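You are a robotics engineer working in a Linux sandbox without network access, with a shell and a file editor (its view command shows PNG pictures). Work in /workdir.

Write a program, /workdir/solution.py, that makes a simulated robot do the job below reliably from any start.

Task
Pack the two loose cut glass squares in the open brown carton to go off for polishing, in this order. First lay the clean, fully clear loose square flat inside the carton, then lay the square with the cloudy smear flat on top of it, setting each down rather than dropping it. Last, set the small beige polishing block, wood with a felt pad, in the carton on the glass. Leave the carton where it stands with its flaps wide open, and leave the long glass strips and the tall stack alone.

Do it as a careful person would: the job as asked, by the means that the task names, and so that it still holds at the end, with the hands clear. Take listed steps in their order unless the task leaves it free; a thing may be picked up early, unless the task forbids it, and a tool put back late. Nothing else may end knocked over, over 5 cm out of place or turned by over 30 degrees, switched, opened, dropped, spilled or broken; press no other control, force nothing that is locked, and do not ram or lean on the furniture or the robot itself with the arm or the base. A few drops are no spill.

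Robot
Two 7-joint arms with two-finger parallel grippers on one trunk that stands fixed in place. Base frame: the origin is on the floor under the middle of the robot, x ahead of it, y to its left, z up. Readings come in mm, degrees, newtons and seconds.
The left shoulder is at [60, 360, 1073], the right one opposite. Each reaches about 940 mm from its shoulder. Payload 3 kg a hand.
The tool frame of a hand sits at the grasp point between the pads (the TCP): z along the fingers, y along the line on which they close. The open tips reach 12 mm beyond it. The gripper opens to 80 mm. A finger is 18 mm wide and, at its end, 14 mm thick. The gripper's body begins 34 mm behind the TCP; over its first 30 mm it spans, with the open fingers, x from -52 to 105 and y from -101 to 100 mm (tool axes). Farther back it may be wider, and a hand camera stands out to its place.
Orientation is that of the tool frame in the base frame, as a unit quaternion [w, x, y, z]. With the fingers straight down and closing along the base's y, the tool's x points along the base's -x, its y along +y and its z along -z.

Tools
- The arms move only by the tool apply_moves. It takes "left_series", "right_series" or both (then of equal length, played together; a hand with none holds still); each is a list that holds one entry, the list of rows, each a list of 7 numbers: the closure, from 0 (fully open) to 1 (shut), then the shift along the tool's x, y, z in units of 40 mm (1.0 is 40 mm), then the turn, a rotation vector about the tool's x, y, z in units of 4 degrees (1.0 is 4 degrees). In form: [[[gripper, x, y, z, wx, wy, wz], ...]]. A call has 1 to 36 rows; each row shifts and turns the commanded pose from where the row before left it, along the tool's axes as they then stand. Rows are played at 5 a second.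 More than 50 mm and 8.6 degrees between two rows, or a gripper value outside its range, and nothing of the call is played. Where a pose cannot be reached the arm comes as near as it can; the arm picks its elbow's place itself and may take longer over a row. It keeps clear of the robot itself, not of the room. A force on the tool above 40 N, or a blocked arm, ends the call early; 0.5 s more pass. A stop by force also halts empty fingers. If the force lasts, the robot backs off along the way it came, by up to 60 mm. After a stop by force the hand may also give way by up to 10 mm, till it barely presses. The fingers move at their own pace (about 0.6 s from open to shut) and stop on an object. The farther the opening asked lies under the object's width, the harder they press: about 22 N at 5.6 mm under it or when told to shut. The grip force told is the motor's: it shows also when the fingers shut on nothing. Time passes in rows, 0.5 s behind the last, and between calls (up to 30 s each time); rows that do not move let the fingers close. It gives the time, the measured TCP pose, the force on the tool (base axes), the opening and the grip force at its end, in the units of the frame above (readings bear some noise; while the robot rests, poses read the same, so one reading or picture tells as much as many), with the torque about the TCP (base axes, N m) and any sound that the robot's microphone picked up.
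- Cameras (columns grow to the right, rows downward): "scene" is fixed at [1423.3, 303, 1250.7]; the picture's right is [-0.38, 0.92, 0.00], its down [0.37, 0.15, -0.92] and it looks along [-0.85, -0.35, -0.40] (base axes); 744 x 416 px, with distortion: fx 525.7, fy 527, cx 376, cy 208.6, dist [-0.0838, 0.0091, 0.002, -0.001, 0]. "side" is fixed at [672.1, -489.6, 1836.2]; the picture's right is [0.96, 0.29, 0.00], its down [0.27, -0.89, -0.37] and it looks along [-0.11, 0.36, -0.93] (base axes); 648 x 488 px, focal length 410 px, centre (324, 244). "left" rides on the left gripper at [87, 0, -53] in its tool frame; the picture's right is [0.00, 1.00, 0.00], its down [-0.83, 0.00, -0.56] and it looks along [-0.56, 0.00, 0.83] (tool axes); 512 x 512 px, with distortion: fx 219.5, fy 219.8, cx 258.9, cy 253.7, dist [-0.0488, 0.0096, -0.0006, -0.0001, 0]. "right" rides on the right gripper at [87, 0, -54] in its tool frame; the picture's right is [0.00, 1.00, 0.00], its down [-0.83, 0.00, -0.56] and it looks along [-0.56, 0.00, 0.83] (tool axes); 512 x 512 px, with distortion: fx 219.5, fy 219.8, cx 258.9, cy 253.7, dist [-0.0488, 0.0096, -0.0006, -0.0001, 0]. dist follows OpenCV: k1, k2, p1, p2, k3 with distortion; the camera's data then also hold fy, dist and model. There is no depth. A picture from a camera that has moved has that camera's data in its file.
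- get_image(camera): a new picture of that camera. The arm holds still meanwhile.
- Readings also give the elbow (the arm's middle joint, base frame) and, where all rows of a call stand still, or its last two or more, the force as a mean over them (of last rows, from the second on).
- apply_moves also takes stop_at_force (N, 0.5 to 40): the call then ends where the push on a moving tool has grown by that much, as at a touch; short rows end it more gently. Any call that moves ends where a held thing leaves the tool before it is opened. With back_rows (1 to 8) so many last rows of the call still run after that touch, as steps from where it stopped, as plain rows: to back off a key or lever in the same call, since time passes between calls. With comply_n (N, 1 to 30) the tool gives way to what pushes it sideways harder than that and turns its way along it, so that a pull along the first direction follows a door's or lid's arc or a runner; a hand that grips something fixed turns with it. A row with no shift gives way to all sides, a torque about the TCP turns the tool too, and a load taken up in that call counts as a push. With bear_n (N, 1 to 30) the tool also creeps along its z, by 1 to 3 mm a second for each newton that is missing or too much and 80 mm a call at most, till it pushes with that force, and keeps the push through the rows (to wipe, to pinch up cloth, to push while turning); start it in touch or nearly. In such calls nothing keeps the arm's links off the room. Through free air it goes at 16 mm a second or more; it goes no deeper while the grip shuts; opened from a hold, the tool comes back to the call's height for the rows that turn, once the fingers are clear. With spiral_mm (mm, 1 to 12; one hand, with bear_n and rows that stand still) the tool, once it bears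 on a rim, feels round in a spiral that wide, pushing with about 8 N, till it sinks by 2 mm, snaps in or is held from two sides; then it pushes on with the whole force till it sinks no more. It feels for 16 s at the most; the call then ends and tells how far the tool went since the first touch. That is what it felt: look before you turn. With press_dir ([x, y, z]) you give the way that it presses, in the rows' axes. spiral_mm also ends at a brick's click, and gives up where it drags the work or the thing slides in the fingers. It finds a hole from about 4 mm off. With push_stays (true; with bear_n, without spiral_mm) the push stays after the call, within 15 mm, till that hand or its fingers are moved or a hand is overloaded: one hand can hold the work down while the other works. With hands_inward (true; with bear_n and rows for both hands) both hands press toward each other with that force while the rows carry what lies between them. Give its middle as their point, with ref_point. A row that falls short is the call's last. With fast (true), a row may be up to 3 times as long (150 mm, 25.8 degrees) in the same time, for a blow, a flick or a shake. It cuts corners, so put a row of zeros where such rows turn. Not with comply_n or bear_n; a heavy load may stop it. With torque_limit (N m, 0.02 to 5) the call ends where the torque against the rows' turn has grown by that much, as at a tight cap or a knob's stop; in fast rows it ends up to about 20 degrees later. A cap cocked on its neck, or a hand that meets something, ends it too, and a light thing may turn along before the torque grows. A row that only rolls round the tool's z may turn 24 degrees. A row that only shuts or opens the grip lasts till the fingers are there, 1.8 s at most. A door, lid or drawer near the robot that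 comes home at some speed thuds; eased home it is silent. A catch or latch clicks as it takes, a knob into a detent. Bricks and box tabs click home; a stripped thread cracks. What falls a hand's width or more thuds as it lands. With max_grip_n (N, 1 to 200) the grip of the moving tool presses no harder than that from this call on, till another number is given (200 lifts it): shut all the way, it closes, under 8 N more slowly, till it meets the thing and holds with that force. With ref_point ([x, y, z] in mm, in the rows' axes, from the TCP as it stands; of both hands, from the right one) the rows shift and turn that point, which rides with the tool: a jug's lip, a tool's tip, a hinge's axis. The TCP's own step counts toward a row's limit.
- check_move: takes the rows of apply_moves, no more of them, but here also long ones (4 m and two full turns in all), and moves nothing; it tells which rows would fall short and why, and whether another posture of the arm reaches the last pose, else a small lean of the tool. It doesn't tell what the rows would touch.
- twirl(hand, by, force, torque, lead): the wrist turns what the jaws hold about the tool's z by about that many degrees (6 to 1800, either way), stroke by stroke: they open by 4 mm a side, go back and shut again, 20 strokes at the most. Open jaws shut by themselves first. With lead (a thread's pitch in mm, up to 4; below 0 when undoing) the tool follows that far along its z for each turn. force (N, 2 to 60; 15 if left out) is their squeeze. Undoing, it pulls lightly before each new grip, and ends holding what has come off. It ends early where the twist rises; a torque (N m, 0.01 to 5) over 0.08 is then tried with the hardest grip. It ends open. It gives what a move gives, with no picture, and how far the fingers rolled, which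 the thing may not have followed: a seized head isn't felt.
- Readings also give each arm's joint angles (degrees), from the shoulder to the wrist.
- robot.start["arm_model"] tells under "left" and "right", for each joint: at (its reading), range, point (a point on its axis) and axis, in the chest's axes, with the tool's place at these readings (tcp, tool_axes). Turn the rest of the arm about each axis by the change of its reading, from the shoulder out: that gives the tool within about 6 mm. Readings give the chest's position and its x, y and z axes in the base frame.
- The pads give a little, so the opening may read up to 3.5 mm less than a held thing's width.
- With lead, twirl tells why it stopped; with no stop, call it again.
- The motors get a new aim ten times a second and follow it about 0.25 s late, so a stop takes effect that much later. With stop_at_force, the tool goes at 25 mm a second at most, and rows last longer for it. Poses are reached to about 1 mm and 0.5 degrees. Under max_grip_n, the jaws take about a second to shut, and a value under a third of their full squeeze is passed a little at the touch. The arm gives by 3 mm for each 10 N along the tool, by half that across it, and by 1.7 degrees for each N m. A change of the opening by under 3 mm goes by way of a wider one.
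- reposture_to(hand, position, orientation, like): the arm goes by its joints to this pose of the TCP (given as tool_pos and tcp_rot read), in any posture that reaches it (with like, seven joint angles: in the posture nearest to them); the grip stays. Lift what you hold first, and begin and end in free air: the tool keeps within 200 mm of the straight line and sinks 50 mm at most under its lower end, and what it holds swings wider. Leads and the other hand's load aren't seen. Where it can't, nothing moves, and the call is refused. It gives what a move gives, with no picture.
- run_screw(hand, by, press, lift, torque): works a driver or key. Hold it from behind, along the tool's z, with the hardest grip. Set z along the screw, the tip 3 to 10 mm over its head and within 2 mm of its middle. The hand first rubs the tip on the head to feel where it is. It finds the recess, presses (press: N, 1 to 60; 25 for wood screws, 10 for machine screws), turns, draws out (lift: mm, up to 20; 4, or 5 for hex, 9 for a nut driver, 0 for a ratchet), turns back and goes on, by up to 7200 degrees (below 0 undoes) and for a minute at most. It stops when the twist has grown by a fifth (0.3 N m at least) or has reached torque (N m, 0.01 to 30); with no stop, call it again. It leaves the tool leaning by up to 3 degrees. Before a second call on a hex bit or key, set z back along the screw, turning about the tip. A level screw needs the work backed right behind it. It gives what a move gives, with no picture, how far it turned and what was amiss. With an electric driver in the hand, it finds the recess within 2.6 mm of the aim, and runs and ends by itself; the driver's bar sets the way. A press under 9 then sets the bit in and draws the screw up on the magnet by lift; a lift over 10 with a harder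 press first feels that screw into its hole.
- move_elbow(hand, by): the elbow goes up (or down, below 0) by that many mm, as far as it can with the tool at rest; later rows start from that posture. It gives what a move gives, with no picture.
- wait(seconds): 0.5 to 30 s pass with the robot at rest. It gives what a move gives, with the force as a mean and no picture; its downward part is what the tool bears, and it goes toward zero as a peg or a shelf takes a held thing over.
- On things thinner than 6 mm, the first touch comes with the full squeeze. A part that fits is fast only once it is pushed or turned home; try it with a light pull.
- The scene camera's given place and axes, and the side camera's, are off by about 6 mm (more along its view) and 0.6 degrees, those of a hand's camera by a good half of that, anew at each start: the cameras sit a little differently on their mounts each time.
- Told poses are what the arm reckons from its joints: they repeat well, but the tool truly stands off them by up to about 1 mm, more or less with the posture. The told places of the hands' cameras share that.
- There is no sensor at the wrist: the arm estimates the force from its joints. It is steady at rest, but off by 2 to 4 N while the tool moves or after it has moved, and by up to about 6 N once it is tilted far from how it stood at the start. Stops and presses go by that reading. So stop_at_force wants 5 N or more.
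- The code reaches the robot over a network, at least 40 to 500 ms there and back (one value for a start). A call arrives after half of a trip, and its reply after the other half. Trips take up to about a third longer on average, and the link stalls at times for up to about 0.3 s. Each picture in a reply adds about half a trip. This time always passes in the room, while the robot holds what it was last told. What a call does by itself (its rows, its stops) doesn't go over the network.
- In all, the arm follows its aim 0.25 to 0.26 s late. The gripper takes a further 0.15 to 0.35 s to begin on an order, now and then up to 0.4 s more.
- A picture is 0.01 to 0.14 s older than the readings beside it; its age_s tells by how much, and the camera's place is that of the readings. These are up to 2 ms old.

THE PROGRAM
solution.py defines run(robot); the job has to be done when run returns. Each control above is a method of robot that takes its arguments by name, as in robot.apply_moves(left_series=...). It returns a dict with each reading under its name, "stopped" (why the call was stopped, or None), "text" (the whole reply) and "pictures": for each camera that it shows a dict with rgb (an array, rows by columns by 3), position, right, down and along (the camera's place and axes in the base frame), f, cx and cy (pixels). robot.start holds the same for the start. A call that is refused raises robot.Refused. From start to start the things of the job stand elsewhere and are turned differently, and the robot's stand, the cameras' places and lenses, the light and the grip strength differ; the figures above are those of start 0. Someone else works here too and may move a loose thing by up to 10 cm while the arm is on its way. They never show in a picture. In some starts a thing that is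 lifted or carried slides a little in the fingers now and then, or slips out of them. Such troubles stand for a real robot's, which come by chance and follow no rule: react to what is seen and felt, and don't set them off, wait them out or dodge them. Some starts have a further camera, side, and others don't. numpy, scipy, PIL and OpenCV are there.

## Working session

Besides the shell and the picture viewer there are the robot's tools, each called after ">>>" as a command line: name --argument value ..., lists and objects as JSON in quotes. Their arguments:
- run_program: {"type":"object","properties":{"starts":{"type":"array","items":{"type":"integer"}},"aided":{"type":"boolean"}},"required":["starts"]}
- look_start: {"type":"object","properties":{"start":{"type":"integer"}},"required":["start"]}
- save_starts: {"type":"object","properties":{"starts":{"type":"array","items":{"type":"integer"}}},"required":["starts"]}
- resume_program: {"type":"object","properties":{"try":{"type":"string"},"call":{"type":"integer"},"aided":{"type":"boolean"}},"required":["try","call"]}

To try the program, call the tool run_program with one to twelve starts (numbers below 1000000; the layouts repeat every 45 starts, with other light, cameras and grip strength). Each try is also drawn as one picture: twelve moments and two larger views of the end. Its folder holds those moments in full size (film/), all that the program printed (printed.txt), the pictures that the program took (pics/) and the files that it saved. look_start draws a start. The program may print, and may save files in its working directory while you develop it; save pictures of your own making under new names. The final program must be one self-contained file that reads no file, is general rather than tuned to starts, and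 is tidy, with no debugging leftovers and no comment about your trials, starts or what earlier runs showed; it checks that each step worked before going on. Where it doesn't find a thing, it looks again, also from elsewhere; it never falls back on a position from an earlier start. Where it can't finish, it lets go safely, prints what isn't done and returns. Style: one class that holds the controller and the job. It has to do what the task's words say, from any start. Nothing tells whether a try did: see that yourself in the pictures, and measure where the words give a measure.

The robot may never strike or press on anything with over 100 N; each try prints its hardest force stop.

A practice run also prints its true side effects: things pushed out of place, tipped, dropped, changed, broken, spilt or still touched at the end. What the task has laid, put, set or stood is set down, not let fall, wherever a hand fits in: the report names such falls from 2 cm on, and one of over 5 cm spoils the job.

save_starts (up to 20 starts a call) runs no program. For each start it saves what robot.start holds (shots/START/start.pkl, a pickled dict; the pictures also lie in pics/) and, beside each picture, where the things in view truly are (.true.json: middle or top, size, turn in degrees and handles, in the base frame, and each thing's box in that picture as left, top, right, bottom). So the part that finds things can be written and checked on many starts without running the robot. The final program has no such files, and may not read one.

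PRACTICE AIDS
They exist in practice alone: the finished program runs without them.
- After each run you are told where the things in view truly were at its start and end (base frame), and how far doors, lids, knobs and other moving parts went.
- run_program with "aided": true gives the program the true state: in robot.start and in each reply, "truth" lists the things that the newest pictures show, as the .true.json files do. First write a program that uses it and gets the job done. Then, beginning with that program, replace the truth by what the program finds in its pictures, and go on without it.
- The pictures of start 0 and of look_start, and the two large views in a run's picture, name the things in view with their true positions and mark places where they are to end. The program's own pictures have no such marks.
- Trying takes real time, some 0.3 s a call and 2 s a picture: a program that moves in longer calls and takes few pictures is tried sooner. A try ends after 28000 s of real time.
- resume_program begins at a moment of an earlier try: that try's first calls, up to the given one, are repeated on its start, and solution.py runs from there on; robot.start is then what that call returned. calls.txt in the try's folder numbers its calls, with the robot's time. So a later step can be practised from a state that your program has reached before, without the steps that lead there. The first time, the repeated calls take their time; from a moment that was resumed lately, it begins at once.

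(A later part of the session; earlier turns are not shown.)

```bash
cd /workdir && grep -E "^(grip|plan|A step|avoid|PACKED)|out of reach|SHORT" runs/041_start84/log.txt | cut -c1-175 | head -44
```

```text
avoid [180, 180, 180]
plan 42.6 [252.    0.   28.6 -22.2  13.5  74.2  63.9  36.8  49.3   0. ]
grip [ 29.  -22.   13.5] centre err [-1.   2.1] # 17
plan 40.0 [252.    0.   29.  -22.   13.5  72.5  64.   37.   46.9   0. ]
grip [ 22.1 -20.5  13.5] centre err [4.4 1.1] # 18
plan 91.8 [252.    0.   22.1 -20.5  13.5  75.   64.   32.2  45.4   0. ]
A step failed: the clear square lies badly in the fingers.
PACKED clear square False [0, [800.0, 805.0]]
PACKED clear square False [0, [800.0, 805.0]]
plan 42.1 [252.2   0.   28.1 -22.5  13.7  74.9  64.   36.4  47.3   0. ]
grip [ 28.1 -21.8  13.7] centre err [-0.2  0. ] # 22
plan 41.1 [252.2   0.   28.1 -21.8  13.7  75.   64.   36.3  45.1   0. ]
grip [ 21.7 -20.5  13.7] centre err [4.7 0.9] # 23
plan 92.9 [252.2   0.   21.7 -20.5  13.7  75.   64.   32.   46.    0. ]
A step failed: the clear square lies badly in the fingers.
PACKED clear square False [0, [800.0, 805.0]]
PACKED clear square False [0, [800.0, 805.0]]
plan 42.1 [252.2   0.   28.  -22.6  14.   74.7  64.   36.3  51.8   0.1]
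grip [ 28.7 -22.   14. ] centre err [-1.4  0.6] # 27
plan 39.7 [252.2   0.   28.7 -22.   14.   72.3  64.   36.7  45.4   0. ]
grip [ 22.3 -20.7  14. ] centre err [4.1 0.7] # 28
plan 86.0 [252.2   0.   22.3 -20.7  14.   75.   64.   32.4  44.4   0. ]
    stand_square left hand out of reach, approached as far as the arm can: row 2 (row 2: the arm is stretched; short by 5.0 mm and 1.0 degrees)
   SHORT stand_square left [910.3 119.9 969.8] [905.6 121.2 984.3] [-1.4, 79.0, 57.4, 24.5, -29.0, 62.1, -179.8]
A step failed: the left hand fell short of [910. 120. 970.].
    put_back left hand out of reach, approached as far as the arm can: row 1 (row 1: the arm is stretched; short by 15.0 mm and 3.0 degrees)
   SHORT put_back left [ 479.8 -192.7  824.2] [906.  121.6 983.9] [-1.4, 79.1, 57.6, 24.5, -29.0, 62.0, -179.9]
PACKED clear square True [0, [804.0, 809.0]]
avoid [0, 0, 0]
plan 37.7 [252.2   0.   28.2 -22.5  13.9  74.9  64.   31.8  58.6   0. ]
grip [ 28.6 -22.5  13.9] centre err [-0.7  0.7] # 35
plan 35.4 [252.2   0.   28.6 -22.5  13.9  72.6  64.   32.2  55.8   0. ]
grip [ 21.8 -21.2  13.9] centre err [4.3 0.3] # 36
plan 86.8 [252.2   0.   21.8 -21.2  13.9  75.   64.   27.9  47.5   0. ]
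A step failed: the smeared square lies badly in the fingers.
   SHORT put_back left [ 477.1 -258.8  824.3] [ 478.8 -261.5  826.9] [60.7, 56.7, 8.9, 91.0, -122.9, 77.9, 59.2]
    park left hand out of reach, approached as far as the arm can: row 11 (row 11: joint 5 at its end (1 is at the shoulder); short by 7.0 mm and 3.0 degrees)
   SHORT park left [ 500.   209.8 1093. ] [ 441.1 -172.3 1057. ] [50.6, 8.3, 5.9, 127.8, -163.4, 44.0, 56.5]
PACKED smeared square False [0, [800.0, 805.0]]
PACKED smeared square False [0, [800.0, 805.0]]
plan 37.7 [252.2   0.   28.2 -22.3  14.   75.   64.   31.9  57.2   0. ]
grip [ 28.4 -21.9  14. ] centre err [-1.1 -0.1] # 40
plan 35.2 [252.2   0.   28.4 -21.9  14.   74.7  63.9  32.   54.3   0. ]
   SHORT pack_square left [ 903.7  121.3 1005.3] [ 901.7  123.8 1005.2] [-13.4, 72.8, 62.4, 47.0, -35.1, 51.3, -172.7]
```

```bash
cd /workdir && ls && wc -l src/* && cat src/a_head.py src/b_ctl.py
```

```text
__pycache__
base.py
build.sh
dv.py
e1.py
e2.py
e3.py
e4.py
e5.py
ed.py
g1.py
g2.py
gm.py
gm2.py
gs.py
gs2.py
gs3.py
hg.py
lay.py
layouts.pkl
lg.py
lib.py
log.txt
mont.py
p1.py
p2.py
p3.py
p4.py
p5.py
p6.py
p7.py
pics
pl.py
pol.py
pv.py
q1.py
q2.py
q3.py
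q4.py
res.sh
rp.py
runs
shots
sl.py
sol_before.py
sol_v034.py
sol_v038.py
solution.py
src
src_old1
src_old2
src_old3
src_old4
start0
sv.py
t1.py
t2.py
t3.py
t4.py
t5.py
t6.py
t7.py
tr.py
v
   169 src/a_head.py
   111 src/b_ctl.py
   301 src/c_plan.py
   123 src/d_see.py
   155 src/d_see2.py
   150 src/d_see3.py
   200 src/e_job.py
    82 src/z_aided.py
    89 src/z_alt.py
     5 src/z_blockonly.py
    98 src/z_fault.py
     4 src/z_final.py
    92 src/z_low.py
     1 src/z_none.py
     1 src/z_pw.py
    89 src/z_res.py
    19 src/z_t1.py
    18 src/z_t2.py
  1707 total
"""Packs the clear glass square, the smeared one and the polishing block into the open carton.

A square is too wide to span and too thin to pick off the table. So the right hand slides it
till it overhangs the table's edge, and the left hand pinches it there, stands it in the carton
against an end wall and lowers its upper edge on one finger. Lengths are in mm, angles in degrees.
A spot is (x, y, yaw) on the table, a pose is (position, axes), a box is (centre, axes, half sizes).
"""
from contextlib import suppress
from itertools import combinations, product

import cv2
import numpy as np
from scipy import ndimage
from scipy.optimize import least_squares
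from scipy.spatial.transform import Rotation

HANDS = {'left': 1, 'right': -1}
ORDER = ('clear square', 'smeared square', 'block')
X, Y, Z = np.eye(3)
DOWN = np.diag([-1.0, 1.0, -1.0])
LEVEL = np.column_stack([Y, Z, X])      # fingers ahead, closing vertically, camera on the left

CORNERS = np.array(list(product((-1.0, 1.0), repeat=3)))
AREA = (380.0, 1120.0, -760.0, 760.0)   # what the arms can reach: x from, x to, y from, y to

SIDE, PANE = 109.0, 5.0                 # a glass square
BLOCK = np.array([90.0, 55.0, 30.0])
CARTON = np.array([150.0, 134.0, 70.0])
STACK = np.array([112.0, 112.0, 176.0])
WALL, FLOOR, FLAP, FLAP_RISE = 5.0, 4.0, 66.5, 30.0

SPREAD = 22.0                           # the opening of fingers that slide a square
TIP = 12.0                              # the finger tips beyond the TCP
GAZE = np.array([-0.29, 0.0, 0.96])     # where a hand's camera has the freest view, in tool axes
FLANGE, WRIST, REACH = 207.0, 88.0, 714.0
ROLL_RANGE = (-201.0, 111.0)
PINCH_YAW = -10.0
PINCH_POSTURE = np.array([66.0, 30.0, 8.0, 122.0, -120.0, 79.0, 64.0])
OVERLOOKS = {'right': [(616, -197, 4, -50), (557, -300, 4, 0), (616, -453, 4, 50)],    # from the chest, and yaw
             'left': [(736, 197, 74, 50), (647, 330, 74, 0), (736, 463, 74, -50)]}


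def turn(axis, degrees):
    """Rotation matrices about an axis, for one angle or an array of them."""
    vectors = np.radians(np.asarray(degrees, float))[..., None] * axis
    return Rotation.from_rotvec(vectors.reshape(-1, 3)).as_matrix().reshape(vectors.shape + (3,))


def apply(axes, vector):
    return np.einsum('...ij,...j->...i', axes, vector)


def vec(*parts):
    return np.stack(np.broadcast_arrays(*parts), -1).astype(float)


def norm(vector):
    return np.linalg.norm(vector, axis=-1)


def wrap(degrees, period=360.0):
    return (degrees + period / 2) % period - period / 2


def heading(vector):
    return np.degrees(np.arctan2(vector[..., 1], vector[..., 0]))


def excess(value, limit):
    return np.maximum(0.0, value - limit)


def grid(area, step, height):
    return vec(np.arange(*area[:2], step)[:, None], np.arange(*area[2:], step), height)


def summit(three):
    """Where the parabola through three values peaks, from the middle one."""
    return (three[0] - three[2]) / (2 * (three[0] - 2 * three[1] + three[2]) - 1e-9)


def box(centre, size, axes=np.eye(3)):
    return np.asarray(centre, float), axes, np.asarray(size, float) / 2


def separation(first, second):
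    """The widest gap between two boxes along a separating axis; below zero where they overlap."""
    (centre_a, axes_a, a), (centre_b, axes_b, b) = first, second
    R = np.swapaxes(axes_a, -1, -2) @ axes_b
    t = np.einsum('...ji,...j->...i', axes_a, centre_b - centre_a)
    A, n, m = np.abs(R), [1, 2, 0], [2, 0, 1]
    faces = np.maximum(np.abs(t) - a - A @ b, np.abs(np.einsum('...ij,...i->...j', R, t)) - b - a @ A)
    edges = (np.abs(t[..., m, None] * R[..., n, :] - t[..., n, None] * R[..., m, :])
             - a[n, None] * A[..., m, :] - a[m, None] * A[..., n, :] - b[n] * A[..., m] - b[m] * A[..., n] - 1e-3)
    return np.maximum(faces.max(-1), (edges / np.sqrt(np.maximum(1 - R * R, 1e-8))).max((-1, -2)))


def clearance(position, axes, parts, obstacles):
    """The least gap, up to 25 mm, between obstacles and boxes that ride with an array of poses."""
    least = np.full(position.shape[:-1], 25.0)
    for offset, attitude, half in parts:
        centre, attitude = position + apply(axes, offset), axes @ attitude
        for other in obstacles:
            near = norm(excess(np.abs((centre - other[0]) @ other[1]), other[2])) - norm(half) < least
            if near.any():
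                least[near] = np.minimum(least[near], separation((centre[near], attitude[near], half), other))
    return least


def probes(parts, reaches):
    """Points just inside and just outside the edges of boxes."""
    inside, outside = [], []
    for (centre, axes, half), reach, axis in product(parts, reaches, np.eye(3, dtype=bool)):
        if half[axis] > 2:
            signs = CORNERS[CORNERS[:, axis][:, 0] > 0] * ~axis
            edges = (signs + np.linspace(-0.85, 0.85, 6)[:, None, None] * axis) * half
            inside.append(centre + (edges - signs * np.minimum(reach, half)) @ axes.T)
            outside.append(centre + (edges + signs * np.minimum(reach, half)) @ axes.T)
    return np.reshape(inside, (-1, 3)), np.reshape(outside, (-1, 3))


def carton_shape(thickness=2.0):
    """The carton's body and its two flaps, from the middle of its base."""
    parts = [box([0, 0, CARTON[2] / 2], CARTON)]
    for s in (1, -1):
        flap = turn(X, s * FLAP_RISE)
        parts.append(box([0, s * CARTON[1] / 2, CARTON[2]] + flap @ [0, s * FLAP / 2, 0], [CARTON[0], FLAP, thickness], flap))
    return parts


def square_grip(roll, lean, offset, bite):
    """The pose of a hand, in a square's frame, that pinches its near edge at an offset and bite deep."""
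    axes = turn(Z, lean) @ LEVEL @ turn(Z, roll)
    return vec(-SIDE / 2, offset, 0) + np.asarray(bite)[..., None] * axes[..., 2], axes


def hand_boxes(opening):
    """Palm, camera, wrist and fingers in the tool frame."""
    parts = [box([0, 0, -40.5], [44, 194, 13]), box([0, 0, -61], [54, 202, 28]), box([0, 0, -94], [64, 202, 38]),
             box([-36, 0, -64], [32, 32, 40]), box([92, 0, -62], [36, 36, 40]), box([60, 0, -92], [70, 24, 30]),
             box([0, 0, -190], [88, 88, 154])]
    for s in (1, -1):
        parts += [box(vec(0, s * (opening / 2 + 7), 3.5), [18, 14, 17]),
                  box(vec(0, s * (opening / 2 + 14.5), -16.8), [20, 12, 20], turn(X, 33 * s)),
                  box(vec(0, s * (opening / 2 + 18), -28), [21, 15, 12])]
    return parts


WOOD = [box([0, 0, 17.5], [89, 54, 21])]


def minimise(cost, bounds, size=40, rounds=35):
    """Differential evolution over a cost that takes one array for each parameter."""
    random = np.random.default_rng(0)
    low, high = np.array(bounds, float).T
    pool = random.uniform(low, high, (5 * size, len(low)))
    costs = cost(*pool.T)
    keep = np.argsort(costs)[:size]
    pool, costs = pool[keep], costs[keep]
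    for _ in range(rounds):
        a, b = random.integers(size, size=(2, size))
        leader = np.argsort(costs)[random.integers(size // 5, size=size)]
        trial = pool + random.uniform(0.4, 0.9, (size, 1)) * (pool[leader] - pool + pool[a] - pool[b])
        trial = np.clip(np.where(random.random(pool.shape) < 0.9, trial, pool), low, high)
        trial_costs = cost(*trial.T)
        better = trial_costs < costs
        pool[better], costs[better] = trial[better], trial_costs[better]
    return costs.min(), pool[costs.argmin()]


class Packer:
    """The controller and the job. A step that did not work raises a RuntimeError."""

    def __init__(self, robot):
        self.robot = robot
        self.readings = dict(robot.start)
        self.opening = {'left': 80.0, 'right': 80.0}
        self.chest = np.array(robot.start['chest position'])
        self.shoulder = {'left': self.chest + [60, 360, 0], 'right': self.chest + [60, -360, 0]}
        self.mount = {}
        self.balance = {'left': np.ones(3), 'right': np.ones(3)}
        self.top = self.edge = self.carton = self.block = self.stack = None
        self.squares = {}
        self.fixtures = []
        self.packed = []
        self.end = 0
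        self.laying_cost = 0
        self.rolls_tried = []
        self.way_back = []

    # ------------------------------------------------------------------ moving

    def pose(self, hand):
        w, x, y, z = self.readings[hand + '_tcp_rot']
        return np.array(self.readings[hand + '_tool_pos'], float), Rotation.from_quat([x, y, z, w]).as_matrix()

    def call(self, control, **arguments):
        try:
            reply = getattr(self.robot, control)(**arguments)
        except self.robot.Refused as refusal:
            raise RuntimeError(f'{control} was refused: {refusal}')
        self.readings.update(reply)
        return reply

    def follow(self, hand, way, step=40.0, spin=7.0, rest=0, **options):
        """Goes through (position, axes, opening) points, None meaning unchanged. Tells whether a touch ended it."""
        position, axes = self.pose(hand)
        rows, poses = [], []
        for goal, goal_axes, opening in list(way) + [(None, None, None)] * rest:
            shift = np.zeros(3) if goal is None else goal - position
            twist = np.zeros(3) if goal_axes is None else Rotation.from_matrix(axes.T @ goal_axes).as_rotvec()
            self.opening[hand] = self.opening[hand] if opening is None else float(opening)
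            count = max(1, int(np.ceil(max(norm(shift) / step, np.degrees(norm(twist)) / spin))))
            for _ in range(count):
                closure = 1 - self.opening[hand] / 80
                rows.append(np.r_[closure, shift @ axes / count / 40, np.degrees(twist / count / 4)].tolist())
                position, axes = position + shift / count, axes @ Rotation.from_rotvec(twist / count).as_matrix()
                poses.append((position, axes))
        for first in range(0, len(rows), 36):
            stopped = self.call('apply_moves', **{hand + '_series': [rows[first:first + 36]]}, **options)['stopped']
            if stopped and 'stop_at_force' in options:
                return True
            if stopped:
                raise RuntimeError(f'the {hand} arm was {stopped}')
            (position, axes), (reached, attitude) = poses[:first + 36][-1], self.pose(hand)
            if norm(reached - position) > 15 or Rotation.from_matrix(attitude.T @ axes).magnitude() > 0.1:
                raise RuntimeError(f'the {hand} hand fell short of {position.round()}')
        return False

    def move(self, hand, position=None, axes=None, opening=None, **options):
        return self.follow(hand, [(position, axes, opening)], **options)

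    def shift(self, hand, by, **options):
        return self.move(hand, self.pose(hand)[0] + by, **options)

    def reposture(self, hand, position, axes, like):
        x, y, z, w = Rotation.from_matrix(axes).as_quat().tolist()
        reply = self.call('reposture_to', hand=hand, position=position.tolist(), orientation=[w, x, y, z], like=list(like))
        if reply['stopped']:
            raise RuntimeError(f'the {hand} arm was {reply["stopped"]}')

    def stretch(self, hand, position, axes, near=np.mean(ROLL_RANGE)):
        """How far the wrist must be from the shoulder for these poses, and the last joint's angle, coming from near."""
        offset = np.einsum('...ji,...j->...i', axes, self.shoulder[hand] - position) * [1, HANDS[hand], 1] + FLANGE * Z
        roll = np.clip(wrap(heading(offset) - near) + near, *ROLL_RANGE)
        return norm(offset - WRIST * apply(turn(Z, roll), X)), roll

    def drawn_in(self, hand, position, axes, slack):
        """Positions near these that are within reach, with some slack."""
        inward = (self.shoulder[hand] - position) * [1, 1, 0]
        too_far = excess(self.stretch(hand, position, axes)[0], REACH - slack)
        return position + inward * (1.1 * too_far / norm(inward))[..., None]

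    def wound_yaw(self, hand, position, axes, last_joint=None):
        """A hand's yaw, counted on past a half turn as its last joint winds up."""
        last_joint = self.stretch(hand, position, axes)[1] if last_joint is None else last_joint
        yaw = HANDS[hand] * last_joint + heading(position - self.shoulder[hand])
        return yaw + wrap(heading(axes[:, 1]) - 90 - yaw)

    def swing(self, hand, position, axes, opening=None):
        """Takes a hand high over the table to a pose, turning the way that its last joint allows."""
        height = self.chest[2] if self.top is None else self.top + (250 if hand == 'left' else 140)
        ends, way = [], []
        for point, attitude, last_joint in (*self.pose(hand), self.readings[hand + '_joint angles'][6]), (position, axes, None):
            yaw = self.wound_yaw(hand, point, attitude, last_joint)
            lean = Rotation.from_matrix(turn(Z, -yaw) @ attitude @ DOWN).as_rotvec()
            ends.append(np.r_[point[:2], max(point[2], height), yaw, lean])
        for stage in np.linspace(*ends, 2 + int(abs(ends[1][3] - ends[0][3]) / 25)):
            attitude = turn(Z, stage[3]) @ Rotation.from_rotvec(stage[4:]).as_matrix() @ DOWN
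            way.append((self.drawn_in(hand, stage[:3], attitude, 30), attitude, None))
        self.follow(hand, way + [(position, axes, opening)], spin=8.4, rest=1)

    def park(self, hand):
        """Takes a hand to its own side, by its joints if the straight way is barred."""
        position = self.chest + [500, 365 * HANDS[hand] - 155, 20]
        try:
            self.swing(hand, position, DOWN, 80)
        except RuntimeError:
            self.reposture(hand, position, DOWN, self.robot.start[hand + '_joint angles'])
```

```bash
cd /workdir && cat src/c_plan.py
```

```text
    # ------------------------------------------------------------------ planning

    def on_table(self, spot, size):
        return box([spot[0], spot[1], self.top + size[2] / 2], size, turn(Z, spot[2]))

    def carton_boxes(self, spot):
        """Walls and flaps."""
        base, axes = np.array([spot[0], spot[1], self.top]), turn(Z, spot[2])
        length, width, height = CARTON
        parts = []
        for s in (1, -1):
            flap = axes @ turn(X, s * FLAP_RISE)
            parts += [box(base + axes @ [s * (length - WALL) / 2, 0, height / 2], [WALL, width, height], axes),
                      box(base + axes @ [0, s * (width - WALL) / 2, height / 2], [length, WALL, height], axes),
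                      box(base + axes @ [0, s * width / 2, height] + flap @ [0, s * FLAP / 2, 0],
                          [length + 1, FLAP + 1, 6], flap)]
        return parts

    def obstacles(self, with_block=True):
        table = box([self.edge + 1000, 0, self.top - 50], [2000, 3000, 100])
        block = [self.on_table(self.block, BLOCK)] if with_block else []
        return [table] + self.carton_boxes(self.carton) + self.fixtures + block

    def laying_way(self, yaw, roll, lean, offset, bite, steep, slope, last, opening, short):
        """Hand poses and openings that bring a square into the carton and lay it down.

        The square's foot points along yaw and comes to stand against the far wall (or short of it),
        steep degrees from flat. The fingers hold its upper edge as in square_grip. They open, and the
        edge rides on the lower pad, whose pitch goes to slope, till the square is last degrees from
        flat. The first three poses are above the carton, just inside it and standing on its floor.
        """
        lean, offset, bite, steep, slope, last, opening, short = (
            np.asarray(value, float)[..., None] for value in (lean, offset, bite, steep, slope, last, opening, short))
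        t = np.r_[0, 0, 0, np.linspace(0, 1, 9)]
        pinched = np.arange(len(t)) < 3
        rise, back, flatter = (np.r_[a, b, np.zeros(len(t) - 2)] for a, b in ((80, 30), (25, 10), (12, 0)))
        released = steep - np.degrees((opening - PANE) / 2 / SIDE)
        tilt = np.radians(np.where(pinched, steep - flatter, released + (last - released) * t))
        pitch = turn(Y, steep - flatter + (slope - steep) * np.minimum(1, 1.6 * t))
        gap = np.where(pinched, PANE, opening)
        along_pad = -bite * np.maximum(0, 1 - 4 * t) + 9 * t ** 3
        foot = CARTON[0] / 2 - WALL - PANE * np.sin(tilt) - back - short * (1 - t)
        upper_edge = vec(foot - SIDE * np.cos(tilt), offset, rise + SIDE * np.sin(tilt))
        axes = pitch @ turn(Z, lean) @ LEVEL @ turn(Z, roll)
        position = upper_edge + pitch[..., 2] * gap[..., None] / 2 - axes[..., 2] * along_pad[..., None]
        floor = np.r_[self.carton[:2], self.top + FLOOR + PANE * len(self.packed)]
        return floor + position @ turn(Z, yaw).T, turn(Z, yaw) @ axes, gap

    def plan_laying(self, yaws, rolls, grip=None):
        """The cost and the parameters of laying_way that let the square go lowest, with the hand clear and in reach."""
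        obstacles, plans = self.obstacles(), []
        bounds = [(-35, 35), (-38, 38), (5, 14)] if grip is None else [(value, value) for value in grip]
        bounds += [(45, 75), (45, 64), (20, 44), (14, 60), (0, 10)]
        for yaw, roll in product(yaws, rolls):
            def cost(*values):
                lean, offset, bite, steep, slope, last, opening, short = values
                position, axes, gap = self.laying_way(yaw, roll, *values)
                room = clearance(position, axes, hand_boxes(gap), obstacles).min(-1)
                last_joint = self.stretch('left', position[:, 0], axes[:, 0])[1]
                stretch, _ = self.stretch('left', position, axes, last_joint[:, None])
                unwound = np.abs(last_joint + 45 + roll / 2)
                total = (last + 5 * excess(2.5, room) + 3 * excess(stretch.max(-1), REACH) + 0.5 * short
                         + 0.03 * excess(stretch.max(-1), 690) + 0.3 * excess(slope, 60) + 0.05 * np.abs(steep - 68)
                         + 0.02 * np.abs(opening - 45) + roll / 120 + 0.01 * excess(unwound, 60)
                         + 20 * (roll > 0) * (last_joint > -120))
                if grip is None:
                    held = square_grip(roll, lean, offset, bite)
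                    palm = clearance(*held, hand_boxes(0)[:6], [box([0, 0, 0], [SIDE, SIDE, PANE])])
                    on_table = -apply(turn(Z, PINCH_YAW - lean), held[0])[:, 0] - TIP - 9
                    total += (0.05 * np.abs(lean) + 0.05 * np.abs(offset) + 0.3 * (14 - bite) + excess(6, palm)
                              + excess(18, on_table))
                return total
            value, found = minimise(cost, bounds, rounds=45 if grip is None else 25)
            plans.append((value + 4 * self.rolls_tried.count(roll), value, (yaw, roll, *found)))
        _, value, best = min(plans)
        return value, dict(zip('yaw roll lean offset bite steep slope last opening short'.split(), best))

    def pinch_pose(self, spot, plan):
        """The left hand's pose that takes the square at this spot, from the side that is nearest to the planned one."""
        yaw = PINCH_YAW - plan['lean']
        attitude = turn(Z, yaw + wrap(spot[2] - yaw, 90))
        position, axes = square_grip(plan['roll'], plan['lean'], plan['offset'], plan['bite'])
        return np.r_[spot[:2], self.top + PANE / 2] + attitude @ position, attitude @ axes

    def pinch_room(self, spot, plan):
        """How far ahead of this spot a square could lie for the pinch, and how well the forearm would then clear the trunk."""
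        position, axes = self.pinch_pose(spot, plan)
        spare = self.edge - position[0] - TIP * axes[0, 2] - 9 * abs(axes[0, 0]) - 8
        wrist = position + spare * X - (FLANGE + 50) * axes[:, 2] - self.chest
        return spare, wrist[1] + 1.1 * wrist[0] + 20

    def plan_slide(self, name, plan):
        """Spots along which to slide a square next: first, turning on the move, to before the edge, then straight over it."""
        start = self.squares[name]
        others = [self.on_table(spot, [SIDE, SIDE, PANE]) for other, spot in self.squares.items() if other != name]
        twist = wrap(PINCH_YAW - plan['lean'] - start[2], 90)
        t = np.linspace(0, 1, 7)[:, None]

        def room_along(points, yaws):
            return clearance(vec(points[..., 0], points[..., 1], self.top + 20), turn(Z, yaws),
                             [box([0, 0, 0], [SIDE, SIDE, 140])], others + self.fixtures)

        spare, trunk_room = self.pinch_room(start, plan)
        limit = start[1] + 20 - self.pinch_room(start + twist * Z, plan)[1]
        if abs(twist) < 9 and -340 < start[1] < -105 and spare > -120 and trunk_room > 0:
            straight = start + t * X * (spare + 2 * np.sign(spare))
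            room = room_along(straight, straight[:, 2])
            if -4 < spare < start[0] - self.edge - 8 and spare < 7:
                return None
            if room.min() > min(3, room[0] - 1):
                return straight

        def way(twist, via_x, via_y, gate_y):
            via, gate = vec(via_x, via_y)[..., None, :], vec(self.edge + 80, gate_y)[..., None, :]
            points = np.concatenate([start[:2] + t * (via - start[:2]), via + t[1:] * (gate - via)], -2)
            run = np.cumsum(norm(np.diff(points, axis=-2, prepend=points[..., :1, :])), -1)
            return points, start[2] + twist * np.minimum(1, run / (0.9 * run[..., -1:] + 1e-6)), run

        plans = []
        for twist in (twist, twist - np.copysign(90, twist)):
            def cost(*where):
                points, yaws, run = way(twist, *where)
                room = room_along(points, yaws)
                exit_room = room_along(points[:, -1] - [62, 0], yaws[:, -1])
                inside = points[..., 0] - np.abs(turn(Z, yaws)[..., 0, :]).sum(-1) * SIDE / 2 - self.edge
                return (run[:, -1] + 30 * excess(np.minimum(20, room[:, :1] + 0.15 * run), room).max(-1)
                        + 10 * excess(np.minimum(10, inside[:, :1] + 0.7 * run), inside).max(-1) + 30 * excess(20, exit_room)
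                        + 5 * excess(3 * abs(twist), run[:, -1]) + 0.5 * np.abs(where[2] + 200) + abs(twist)
                        + excess(-270, where[2]) + 8 * excess(limit, where[2]))
            value, found = minimise(cost, [(self.edge + 80, self.edge + 260), (-480, -80), (-330, -115)], rounds=25)
            plans.append((value, np.column_stack(way(twist, *found)[:2])))
        return min(plans, key=lambda entry: entry[0])[1]

    def plan_touch(self, way):
        """Hand poses in which both finger tips draw a square along a way. Tips set on edge run more smoothly than flat ones."""
        attitudes = turn(Z, 1.12 * (way[:, 2] - way[-1, 2]))
        steps = np.diff(way, axis=0) * [1, 1, 0] + 1e-6
        obstacles = self.obstacles()

        def poses(yaw, pitch, ahead):
            axes = attitudes @ (turn(Z, yaw) @ turn(Y, pitch) @ DOWN)[..., None, :, :]
            touch = vec(way[:, 0], way[:, 1], self.top + PANE) + apply(attitudes, vec(ahead, 0, 0)[..., None, :])
            return touch - apply(axes, vec(-9 * np.sign(axes[..., 2, 0]), 0, TIP)), axes

        def cost(yaw, pitch, ahead):
            position, axes = poses(yaw, pitch, ahead)
            lengthwise = ((steps * axes[:, 1:, :, 1]).sum(-1) ** 2 / norm(steps)).sum(-1) / norm(steps).sum()
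            stretch, last_joint = self.stretch('right', position, axes)
            return (5 * lengthwise + 0.03 * np.abs(yaw) + 0.4 * np.abs(pitch - 14) + 2 * excess(10, np.abs(pitch))
                    + 0.2 * (10 - ahead) + 3 * excess(self.edge + 20, way[:, 0].min() + ahead)
                    + 3 * excess(stretch.max(-1), REACH - 8) + excess(np.abs(last_joint + 45).max(-1), 140)
                    + 3 * excess(12, clearance(position, axes, hand_boxes(SPREAD)[:7], obstacles).min(-1)))
        return poses(*minimise(cost, [(-130, 190), (-30, 40), (-25, 10)], 30, 30)[1])

    def carrying_way(self, stations, load, opening):
        """Hand poses through stations of a held thing's pose, each raised as far as it takes to stay clear.

        A station is (x, y, z, yaw, pitch); load is the thing's box in the tool frame.
        """
        offset, attitude, _ = load
        steps = [np.linspace(a, b, int(max(norm((b - a)[:3]) / 25, norm((b - a)[3:]) / 6)) + 2)[1:]
                 for a, b in zip(stations, stations[1:])]
        steps = np.concatenate(steps)
        axes = turn(Z, steps[:, 3]) @ turn(Y, steps[:, 4]) @ attitude.T
        index, rises = np.arange(len(steps)), np.arange(20)
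        choices = np.repeat(axes[:, None], len(rises), 1)
        positions = self.drawn_in('left', (steps[:, :3] - axes @ offset)[:, None] + 10 * rises[:, None] * Z, choices, 4)
        room = clearance(positions, choices, hand_boxes(opening) + [load], self.obstacles(with_block=opening == PANE))
        needed = np.where(room < 18, np.minimum(rises + 1, rises[-1]), 0).max(-1)
        rise = (needed - 2 * excess(np.abs(index - index[:, None]), 1)).max(-1).astype(int)
        return [(*pose, None) for pose in zip(positions[index, rise], axes)]

    def square_carry(self, plan):
        """Hand poses that take the pinched square from the table's edge to above the carton."""
        position, axes = self.pose('left')
        offset, attitude = square_grip(plan['roll'], plan['lean'], plan['offset'], plan['bite'])
        load = box(-offset @ attitude, [SIDE + 20, SIDE + 10, PANE], attitude.T)
        goal, goal_axes, _ = self.laying_way(**plan)
        yaw = self.stretch('left', goal[0], goal_axes[0])[1] + 90 + plan['roll'] + heading(goal[0] - self.shoulder['left'])
        yaw += wrap(plan['yaw'] - yaw)
        pitch = plan['steep'] - 12
        end = np.r_[goal[0] + goal_axes[0] @ load[0], yaw, pitch]
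        lifted = np.r_[position + axes @ load[0] + 22 * Z, heading(axes @ attitude[0]), 0]
        tipped = lifted + [25, 0, 25, 0, 22]
        middle = np.r_[tipped[0] + 30, -60, self.top + 75, (2 * lifted[3] + yaw) / 3 if plan['roll'] else lifted[3], pitch]
        return ([(position + rise * Z, axes, None) for rise in (0, 22)]
                + self.carrying_way([lifted, tipped, middle, end], load, PANE))

    def block_carry(self, plan, lift):
        """Hand poses that take the gripped block up a lift of hand poses, and on to above the carton."""
        offset, attitude = self.block_grip(*plan[:3])
        load = box(-offset @ attitude, BLOCK + 6, attitude.T)
        goal, goal_axes, *_ = self.setting_way(*plan)
        stations = [np.r_[position + axes @ load[0], self.wound_yaw('left', position, axes), tip]
                    for position, axes, tip in ((lift[0][-1], lift[1][-1], 0), (goal[-1], goal_axes[-1], plan[6]))]
        return ([(*pose, None) for pose in zip(*lift)] + self.carrying_way(stations, load, BLOCK[1])
                + [(goal[-1], goal_axes[-1], None)])

    def block_grip(self, along, depth, pitch):
        """The hand's pose in the block's frame."""
        return vec(along, 0, BLOCK[2] / 2 - depth), turn(Y, pitch) @ DOWN

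    def picking_way(self, spot, grip, end):
        """Hand poses from the grip on the block upward; end (0 or 180) tells which way round it is taken."""
        axes = turn(Z, spot[..., 2] + end)
        position = vec(spot[..., 0], spot[..., 1], self.top + BLOCK[2] / 2) + apply(axes, grip[0])
        position = position[..., None, :] + np.array([0, 30, 60, 100])[:, None] * Z
        return position, np.broadcast_to((axes @ grip[1])[..., None, :, :], position.shape + (3,))

    def picking_cost(self, spot, grip, end, margin=7):
        position, axes = self.picking_way(spot, grip, end)
        obstacles = self.obstacles(with_block=False)[1:]
        room = clearance(position, axes, hand_boxes(78), obstacles).min(-1)
        column = clearance(vec(spot[:, 0], spot[:, 1], self.top + 80), turn(Z, spot[:, 2]),
                           [box([0, 0, 0], [BLOCK[0], BLOCK[1], 100])], obstacles)
        stretch, last_joint = self.stretch('left', position[..., :2, :], axes[..., :2, :, :])
        return (3 * excess(margin, np.minimum(room, column)) + 3 * excess(stretch.max(-1), REACH + 5 - margin)
                + 0.1 * excess(np.abs(last_joint[..., 0] + 45), 120))

    def setting_way(self, along, depth, pitch, ahead, aside, yaw, tip, rock, back_x, back_y):
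        """Hand poses from the block touching the glass upward, the block's poses there, and how far it then settles."""
        carton = turn(Z, self.carton[2] + self.end)
        attitude = carton @ turn(Z, yaw) @ turn(Y, tip) @ turn(X, rock)
        height = np.abs(attitude[..., 2, :]) @ BLOCK / 2
        centre = np.r_[self.carton[:2], self.top + FLOOR + 2 * PANE] + apply(carton, vec(ahead, aside, height))
        centre = centre[..., None, :] + np.array([0, 0.3, 0.6, 1])[:, None] * vec(back_x, back_y, 80)[..., None, :]
        attitude = np.broadcast_to(attitude[..., None, :, :], centre.shape + (3,))
        offset, axes = self.block_grip(along, depth, pitch)
        return (centre + apply(attitude, offset[..., None, :]), attitude @ axes[..., None, :, :],
                centre, attitude, height - BLOCK[2] / 2)

    def plan_setting(self, spot=None, grip=None):
        """The parameters of setting_way that leave the block least to settle. With spot, it must be pickable there."""
        obstacles = self.obstacles(with_block=False) + [self.on_table(self.carton, [140, 124, FLOOR + 2 * PANE])]

        def cost(*values):
            along, depth, pitch, ahead, aside, _, _, rock, back_x, back_y = values
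            position, axes, centre, attitude, settle = self.setting_way(*values)
            room = np.minimum(clearance(position, axes, hand_boxes(BLOCK[1] + 9), obstacles),
                              clearance(centre, attitude, [box([0, 0, 0], BLOCK)], obstacles[1:-1]) - 1.5).min(-1)
            stretch, last_joint = self.stretch('left', position, axes)
            offset, grip_axes = self.block_grip(along, depth, pitch)
            palm = clearance(offset, grip_axes, hand_boxes(0)[:5], [box([0, 0, 0], BLOCK), box(-59 * Z, [600, 600, 100])])
            total = (settle + 5 * excess(3, np.minimum(room, palm)) + 3 * excess(stretch.max(-1), REACH)
                     + 0.03 * excess(stretch.max(-1), 690) + 1.2 * excess(8, depth) + 0.03 * np.abs(pitch)
                     + 0.1 * np.abs(along) + 0.2 * np.abs(rock) + 0.03 * np.hypot(ahead - 8, aside)
                     + 0.02 * np.hypot(back_x, back_y) + 0.02 * excess(np.abs(last_joint[:, 0] + 45), 100))
            if spot is not None:
                total += np.minimum(*(self.picking_cost(np.tile(spot, (len(along), 1)), (offset, grip_axes), end)
                                      for end in (0, 180)))
            return total

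        held = [(-32, 32), (1, 12), (-35, 50)] if grip is None else [(value, value) for value in grip]
        rest = [(-32, 32), (-12, 12), (-50, 20), (-40, 40)]
        return min((minimise(cost, held + [(-18, 30), (-25, 25), (yaw - 35, yaw + 35)] + rest, 50, 80)
                    for yaw in range(30, 360, 60)), key=lambda entry: entry[0])

    def plan_block_slide(self, grip):
        """Hand positions, attitude and opening with which to draw the block to where this grip can take it.

        Both finger tips press on it; where there is no room for that, one finger of the open, tilted hand does.
        """
        obstacles = self.obstacles(with_block=False)
        centre, attitude, _ = self.on_table(self.block, BLOCK)
        t = np.linspace(0, 1, 7)[:, None]

        def way(opening, along, across, yaw, pitch, roll, via_x, via_y, end_x, end_y):
            via, end = vec(via_x, via_y, 0)[..., None, :], vec(end_x, end_y, 0)[..., None, :]
            shifts = np.concatenate([t * via, via + t[1:] * end], -2)
            axes = turn(Z, yaw) @ turn(X, roll) @ turn(Y, pitch) @ DOWN
            lowest = -np.tanh(40 * axes[..., 2, :]) * vec(9, opening / 2 + 14, TIP)
            position = centre + apply(attitude, vec(along, across, BLOCK[2] / 2)) - apply(axes, lowest)
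            return position[..., None, :] + shifts, axes, shifts

        def cost(opening, along, across, yaw, pitch, roll, *legs):
            position, axes, shifts = way(opening, along, across, yaw, pitch, roll, *legs)
            position = np.concatenate([position, position[:, :1] + 50 * Z], 1)
            axes = np.broadcast_to(axes[:, None], position.shape + (3,))
            room = clearance(position, axes, hand_boxes(opening[0]), obstacles)
            lane = clearance(centre + shifts, np.broadcast_to(attitude, shifts.shape + (3,)),
                             [box([0, 0, 0], BLOCK)], obstacles[1:])
            stretch, last_joint = self.stretch('left', position, axes)
            picking = np.minimum(*(self.picking_cost(self.block + shifts[:, -1], grip, end, 18) for end in (0, 180)))
            return (0.3 * picking + 3 * excess(6, room.min(-1)) + 0.3 * excess(20, room).mean(-1)
                    + 3 * excess(np.minimum(20, lane[:, :1] + 0.2 * norm(shifts)), lane).max(-1)
                    + 3 * excess(stretch.max(-1), REACH) + excess(self.edge + 80, centre[0] + shifts[..., 0]).max(-1)
                    + 0.02 * (np.hypot(*legs[:2]) + np.hypot(*legs[2:])) + 0.05 * np.hypot(pitch, roll)
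                    + 0.1 * np.hypot(along, across) + opening / 20 + 0.02 * excess(np.abs(last_joint[:, 0] + 45), 80))

        touches, plans = [], []
        for opening, rolls, across in ((10, (0, 0), (0, 0)), (80, (4, 35), (-14, 14)), (80, (-35, -4), (-14, 14))):
            for yaw in (0, 90, 180, 270):
                bounds = np.array([(opening,) * 2, (-33, 33), across, (yaw - 50, yaw + 50), (-45, 50), rolls])
                touches.append((*minimise(cost, [*bounds] + [(0, 0)] * 4, 30, 30), bounds))
        for _, found, bounds in sorted(touches, key=lambda entry: entry[0])[:4]:
            near = np.clip(found[:6, None] + [-8, 8], bounds[:, :1], bounds[:, 1:])
            plans.append(minimise(cost, [*near] + [(-200, 60), (-180, 180)] * 2, 50, 60))
        value, found = min(plans, key=lambda entry: entry[0])
        position, axes, _ = way(*found)
        return position[::6], axes, found[0]
```

```bash
cd /workdir && cat src/e_job.py src/z_final.py
```

```text
    # ------------------------------------------------------------------ the job

    def slide(self, hand, points, axes, opening, depth, is_there):
        """Sets the finger tips on a thing at the first pose and draws it along the others, aiming depth deeper.

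        Returns how far the hand took it. A stop only ends the stroke, as a look follows anyway.
        """
        self.swing(hand, points[0] + 60 * Z, axes[0], opening)
        self.move(hand, points[0] + 8 * Z, step=18)
        if self.shift(hand, -13 * Z, step=1.5, stop_at_force=6) and is_there(self.look(hand)):
            drop = (self.pose(hand)[0] - points[0] - depth) * Z
            stroke = [(point + drop, attitude, None) for point, attitude in zip(points, axes)]
            with suppress(RuntimeError):
                self.follow(hand, stroke, step=6, spin=2, rest=1)
        self.shift(hand, 55 * Z, step=15)
        return (self.pose(hand)[0] - points[0]) * [1, 1, 0]

    def bring_to_edge(self, name, plan):
        """Slides a square till it overhangs the table's edge as the planned pinch needs it."""
        def is_there(view):
            spot, sides = self.fit_square(view, way[0], (9, 9, 6))
            return sides[2] > 0.02 and norm((spot - way[0])[:2]) < 6

        for _ in range(8):
            self.find_square(name)
            way = self.plan_slide(name, plan)
            if way is None:
                return self.park('right')
            self.squares[name] = way[0] + self.slide('right', *self.plan_touch(way), SPREAD, 6, is_there)
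        raise RuntimeError(f'the {name} could not be slid to the edge')

    def check_hold(self, name):
        if abs(self.readings['left_opening'] + 0.5 - (BLOCK[1] if name == 'block' else PANE)) > 2.5:
            raise RuntimeError(f'the {name} is not between the fingers')

    def pinch_square(self, name, plan):
        """Takes a square by the part that overhangs the table's edge."""
        position, axes = self.pinch_pose(self.squares[name], plan)
        before = position - 50 * axes[:, 2]
        self.reposture('left', before + 190 * Z, axes, PINCH_POSTURE - [0, 0, 0, 0, 0, 0, plan['roll']])
        self.move('left', before, axes, 30, step=30)
        if self.move('left', position, step=10, stop_at_force=8):
            raise RuntimeError(f'the fingers met something on their way to the {name}')
        self.move('left', opening=0, rest=3)
        self.check_hold(name)

    def regrip(self, name, plan, view):
        """The plan for a square as it now lies in the fingers."""
        self.check_hold(name)
        cost, plan = self.plan_laying([plan['yaw']], [plan['roll']], self.measure_grip(view, plan))
        if cost > self.laying_cost + 45:
            raise RuntimeError(f'the {name} lies badly in the fingers')
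        return plan

    def stand_square(self, name, plan):
        """Lowers the held square into the carton till its foot is on the floor, and returns the plan as it then is."""
        view = self.look('left')
        if self.carton_in(view) is None:
            raise RuntimeError('the carton is not where it was')
        plan = self.regrip(name, plan, view)
        position, axes, _ = self.laying_way(**plan)
        self.way_back += [(position[i], axes[i], None) for i in range(3)]
        self.move('left', position[0], axes[0], step=15)
        touched = self.move('left', position[1], axes[1], step=5, spin=2, stop_at_force=6)
        self.check_hold(name)
        if touched:
            raise RuntimeError(f'the {name} met the rim')
        plan.update(zip(('lean', 'offset', 'bite'), self.measure_grip(self.look('left'), plan)))
        position, axes, _ = self.laying_way(**plan)
        ahead = turn(Z, plan['yaw']) @ X
        if not self.move('left', position[2] - 6 * ahead + 6 * Z, axes[2], step=5, spin=2, stop_at_force=6):
            rest_of_way = [(position[2] + 1.5 * ahead + rise * Z, None, None) for rise in (3, -1)]
            self.follow('left', rest_of_way, step=1.5, stop_at_force=6)
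        self.check_hold(name)
        if self.pose('left')[0][2] > position[2, 2] + 16:
            raise RuntimeError(f'the {name} did not get down to the floor of the carton')
        return plan

    def lower_square(self, plan):
        """Lets the standing square's upper edge down on one finger."""
        position, axes, gap = self.laying_way(**plan)
        position += turn(Z, plan['yaw']) @ X
        self.move('left', opening=gap[3], rest=2)
        self.way_back = []
        self.follow('left', zip(position[4:], axes[4:], gap[4:]), step=3, spin=2)
        self.shift('left', -10 * axes[-1][:, 2], step=1.5)

    def pack_square(self, name):
        """Slides a square to the edge, carries it over and lays it in the carton; both go in from the same end."""
        yaws = [self.carton[2] + self.end] if self.packed else [self.carton[2], self.carton[2] + 180]
        self.laying_cost, plan = self.plan_laying(yaws, (0, 180))
        self.end = plan['yaw'] - self.carton[2]
        self.park('left')
        self.bring_to_edge(name, plan)
        self.rolls_tried.append(plan['roll'])
        self.pinch_square(name, plan)
        self.way_back = way = self.square_carry(plan)
        self.follow('left', way[1:2], step=10)
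        self.follow('left', way[2:6], rest=1)
        self.regrip(name, plan, self.look('left'))
        self.follow('left', way[6:], rest=1)
        self.lower_square(self.stand_square(name, plan))

    def reach_block(self):
        """Brings the open hand over the block, after drawing it out if it lies too tightly. Returns the plan and the lift."""
        free_cost, free = self.plan_setting()
        for _ in range(5):
            self.find_block([self.look_at('left', self.block, heading(self.carton - self.block))])
            cost, plan = self.plan_setting(self.block)
            if cost > free_cost + 5:
                points, axes, opening = self.plan_block_slide(self.block_grip(*free[:3]))
                self.block = self.block + self.slide('left', points, [axes] * len(points), opening, 4, self.block_is_there)
                continue
            grip = self.block_grip(*plan[:3])
            end = min((0, 180), key=lambda end: self.picking_cost(self.block[None], grip, end)[0])
            position, axes = self.picking_way(self.block, grip, end)
            self.swing('left', position[-1], axes[-1], 80)
            self.move('left', position[1], step=25, rest=1)
            if self.block_is_there(self.look('left')):
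                return plan, (position, axes)
            self.move('left', position[-1], step=25)
        raise RuntimeError('the block could not be reached')

    def pack_block(self, name):
        """Picks up the block and lowers it into the carton till it touches the glass."""
        plan, lift = self.reach_block()
        if self.move('left', lift[0][0], step=8, stop_at_force=8):
            raise RuntimeError('the fingers met something on their way to the block')
        self.move('left', opening=0, rest=3)
        self.way_back = way = self.block_carry(plan, lift)
        self.check_hold(name)
        self.follow('left', way[1:], step=25, rest=1)
        self.check_hold(name)
        position, axes, *_ = self.setting_way(*plan)
        descent = [(position[1], axes[1], None), (position[0] + 5 * Z, axes[0], None)]
        if not self.follow('left', descent, step=5, stop_at_force=6):
            self.move('left', position[0] - 2 * Z, axes[0], step=1.2, stop_at_force=6)
        self.check_hold(name)
        if self.pose('left')[0][2] > position[0, 2] + 20:
            raise RuntimeError('the block did not get down to the glass')
        self.move('left', opening=BLOCK[1] + 9, rest=3)
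        self.way_back = []
        self.follow('left', [(position[1], None, None), (position[-1], None, None)], step=10)

    def put_back(self):
        """Takes what the left hand still holds back the way that it came, and sets it down."""
        way, self.way_back = self.way_back, []
        if way and self.readings['left_opening'] > 2:
            nearest = np.argmin([norm(position - self.pose('left')[0]) for position, _, _ in way])
            with suppress(RuntimeError):
                self.follow('left', way[nearest:0:-1], step=20)
            self.shift('left', (way[0][0] - self.pose('left')[0] - 1) * Z, step=2, stop_at_force=6)
            self.move('left', opening=min(80, self.readings['left_opening'] + 22), rest=3)

    def withdraw(self):
        """Empties the hands and takes them back and up, clear of everything."""
        self.attempt(self.put_back)
        for hand in HANDS:
            position, axes = self.pose(hand)
            if position[2] < self.top + 110:
                for point in position - 30 * axes[:, 2], position - 50 * axes[:, 2] + 80 * Z:
                    self.attempt(self.move, hand, self.drawn_in(hand, point, axes, 0), step=15)
        for hand in HANDS:
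            if hand == 'right' or self.pose(hand)[0][1] < -50:
                self.attempt(self.park, hand)

    def is_packed(self, name):
        return any(self.shows_packed(self.look_into_carton(aside), name) for aside in (0, 40))

    def attempt(self, action, *arguments, **options):
        """The result of a step, or None if it failed."""
        try:
            return action(*arguments, **options)
        except RuntimeError as error:
            print(f'A step failed: {error}.')

    def pack(self, name):
        """Packs one thing, and tries again till the carton is seen to hold it."""
        self.rolls_tried = []
        for _ in range(8):
            self.attempt(self.pack_block if name == 'block' else self.pack_square, name)
            self.withdraw()
            if self.attempt(self.is_packed, name):
                self.packed.append(name)
                self.squares.pop(name, None)
                return
        raise RuntimeError(f'the {name} could not be packed')

    def run(self):
        try:
            self.survey()
            self.look_into_carton(0)
            for name in ORDER:
                self.pack(name)
        except RuntimeError as error:
            print(f'Stopped, as {error}. Not packed: {", ".join(ORDER[len(self.packed):])}.')
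        for hand in HANDS:
            with suppress(RuntimeError):
                self.park(hand)


def run(robot):
    Packer(robot).run()
```

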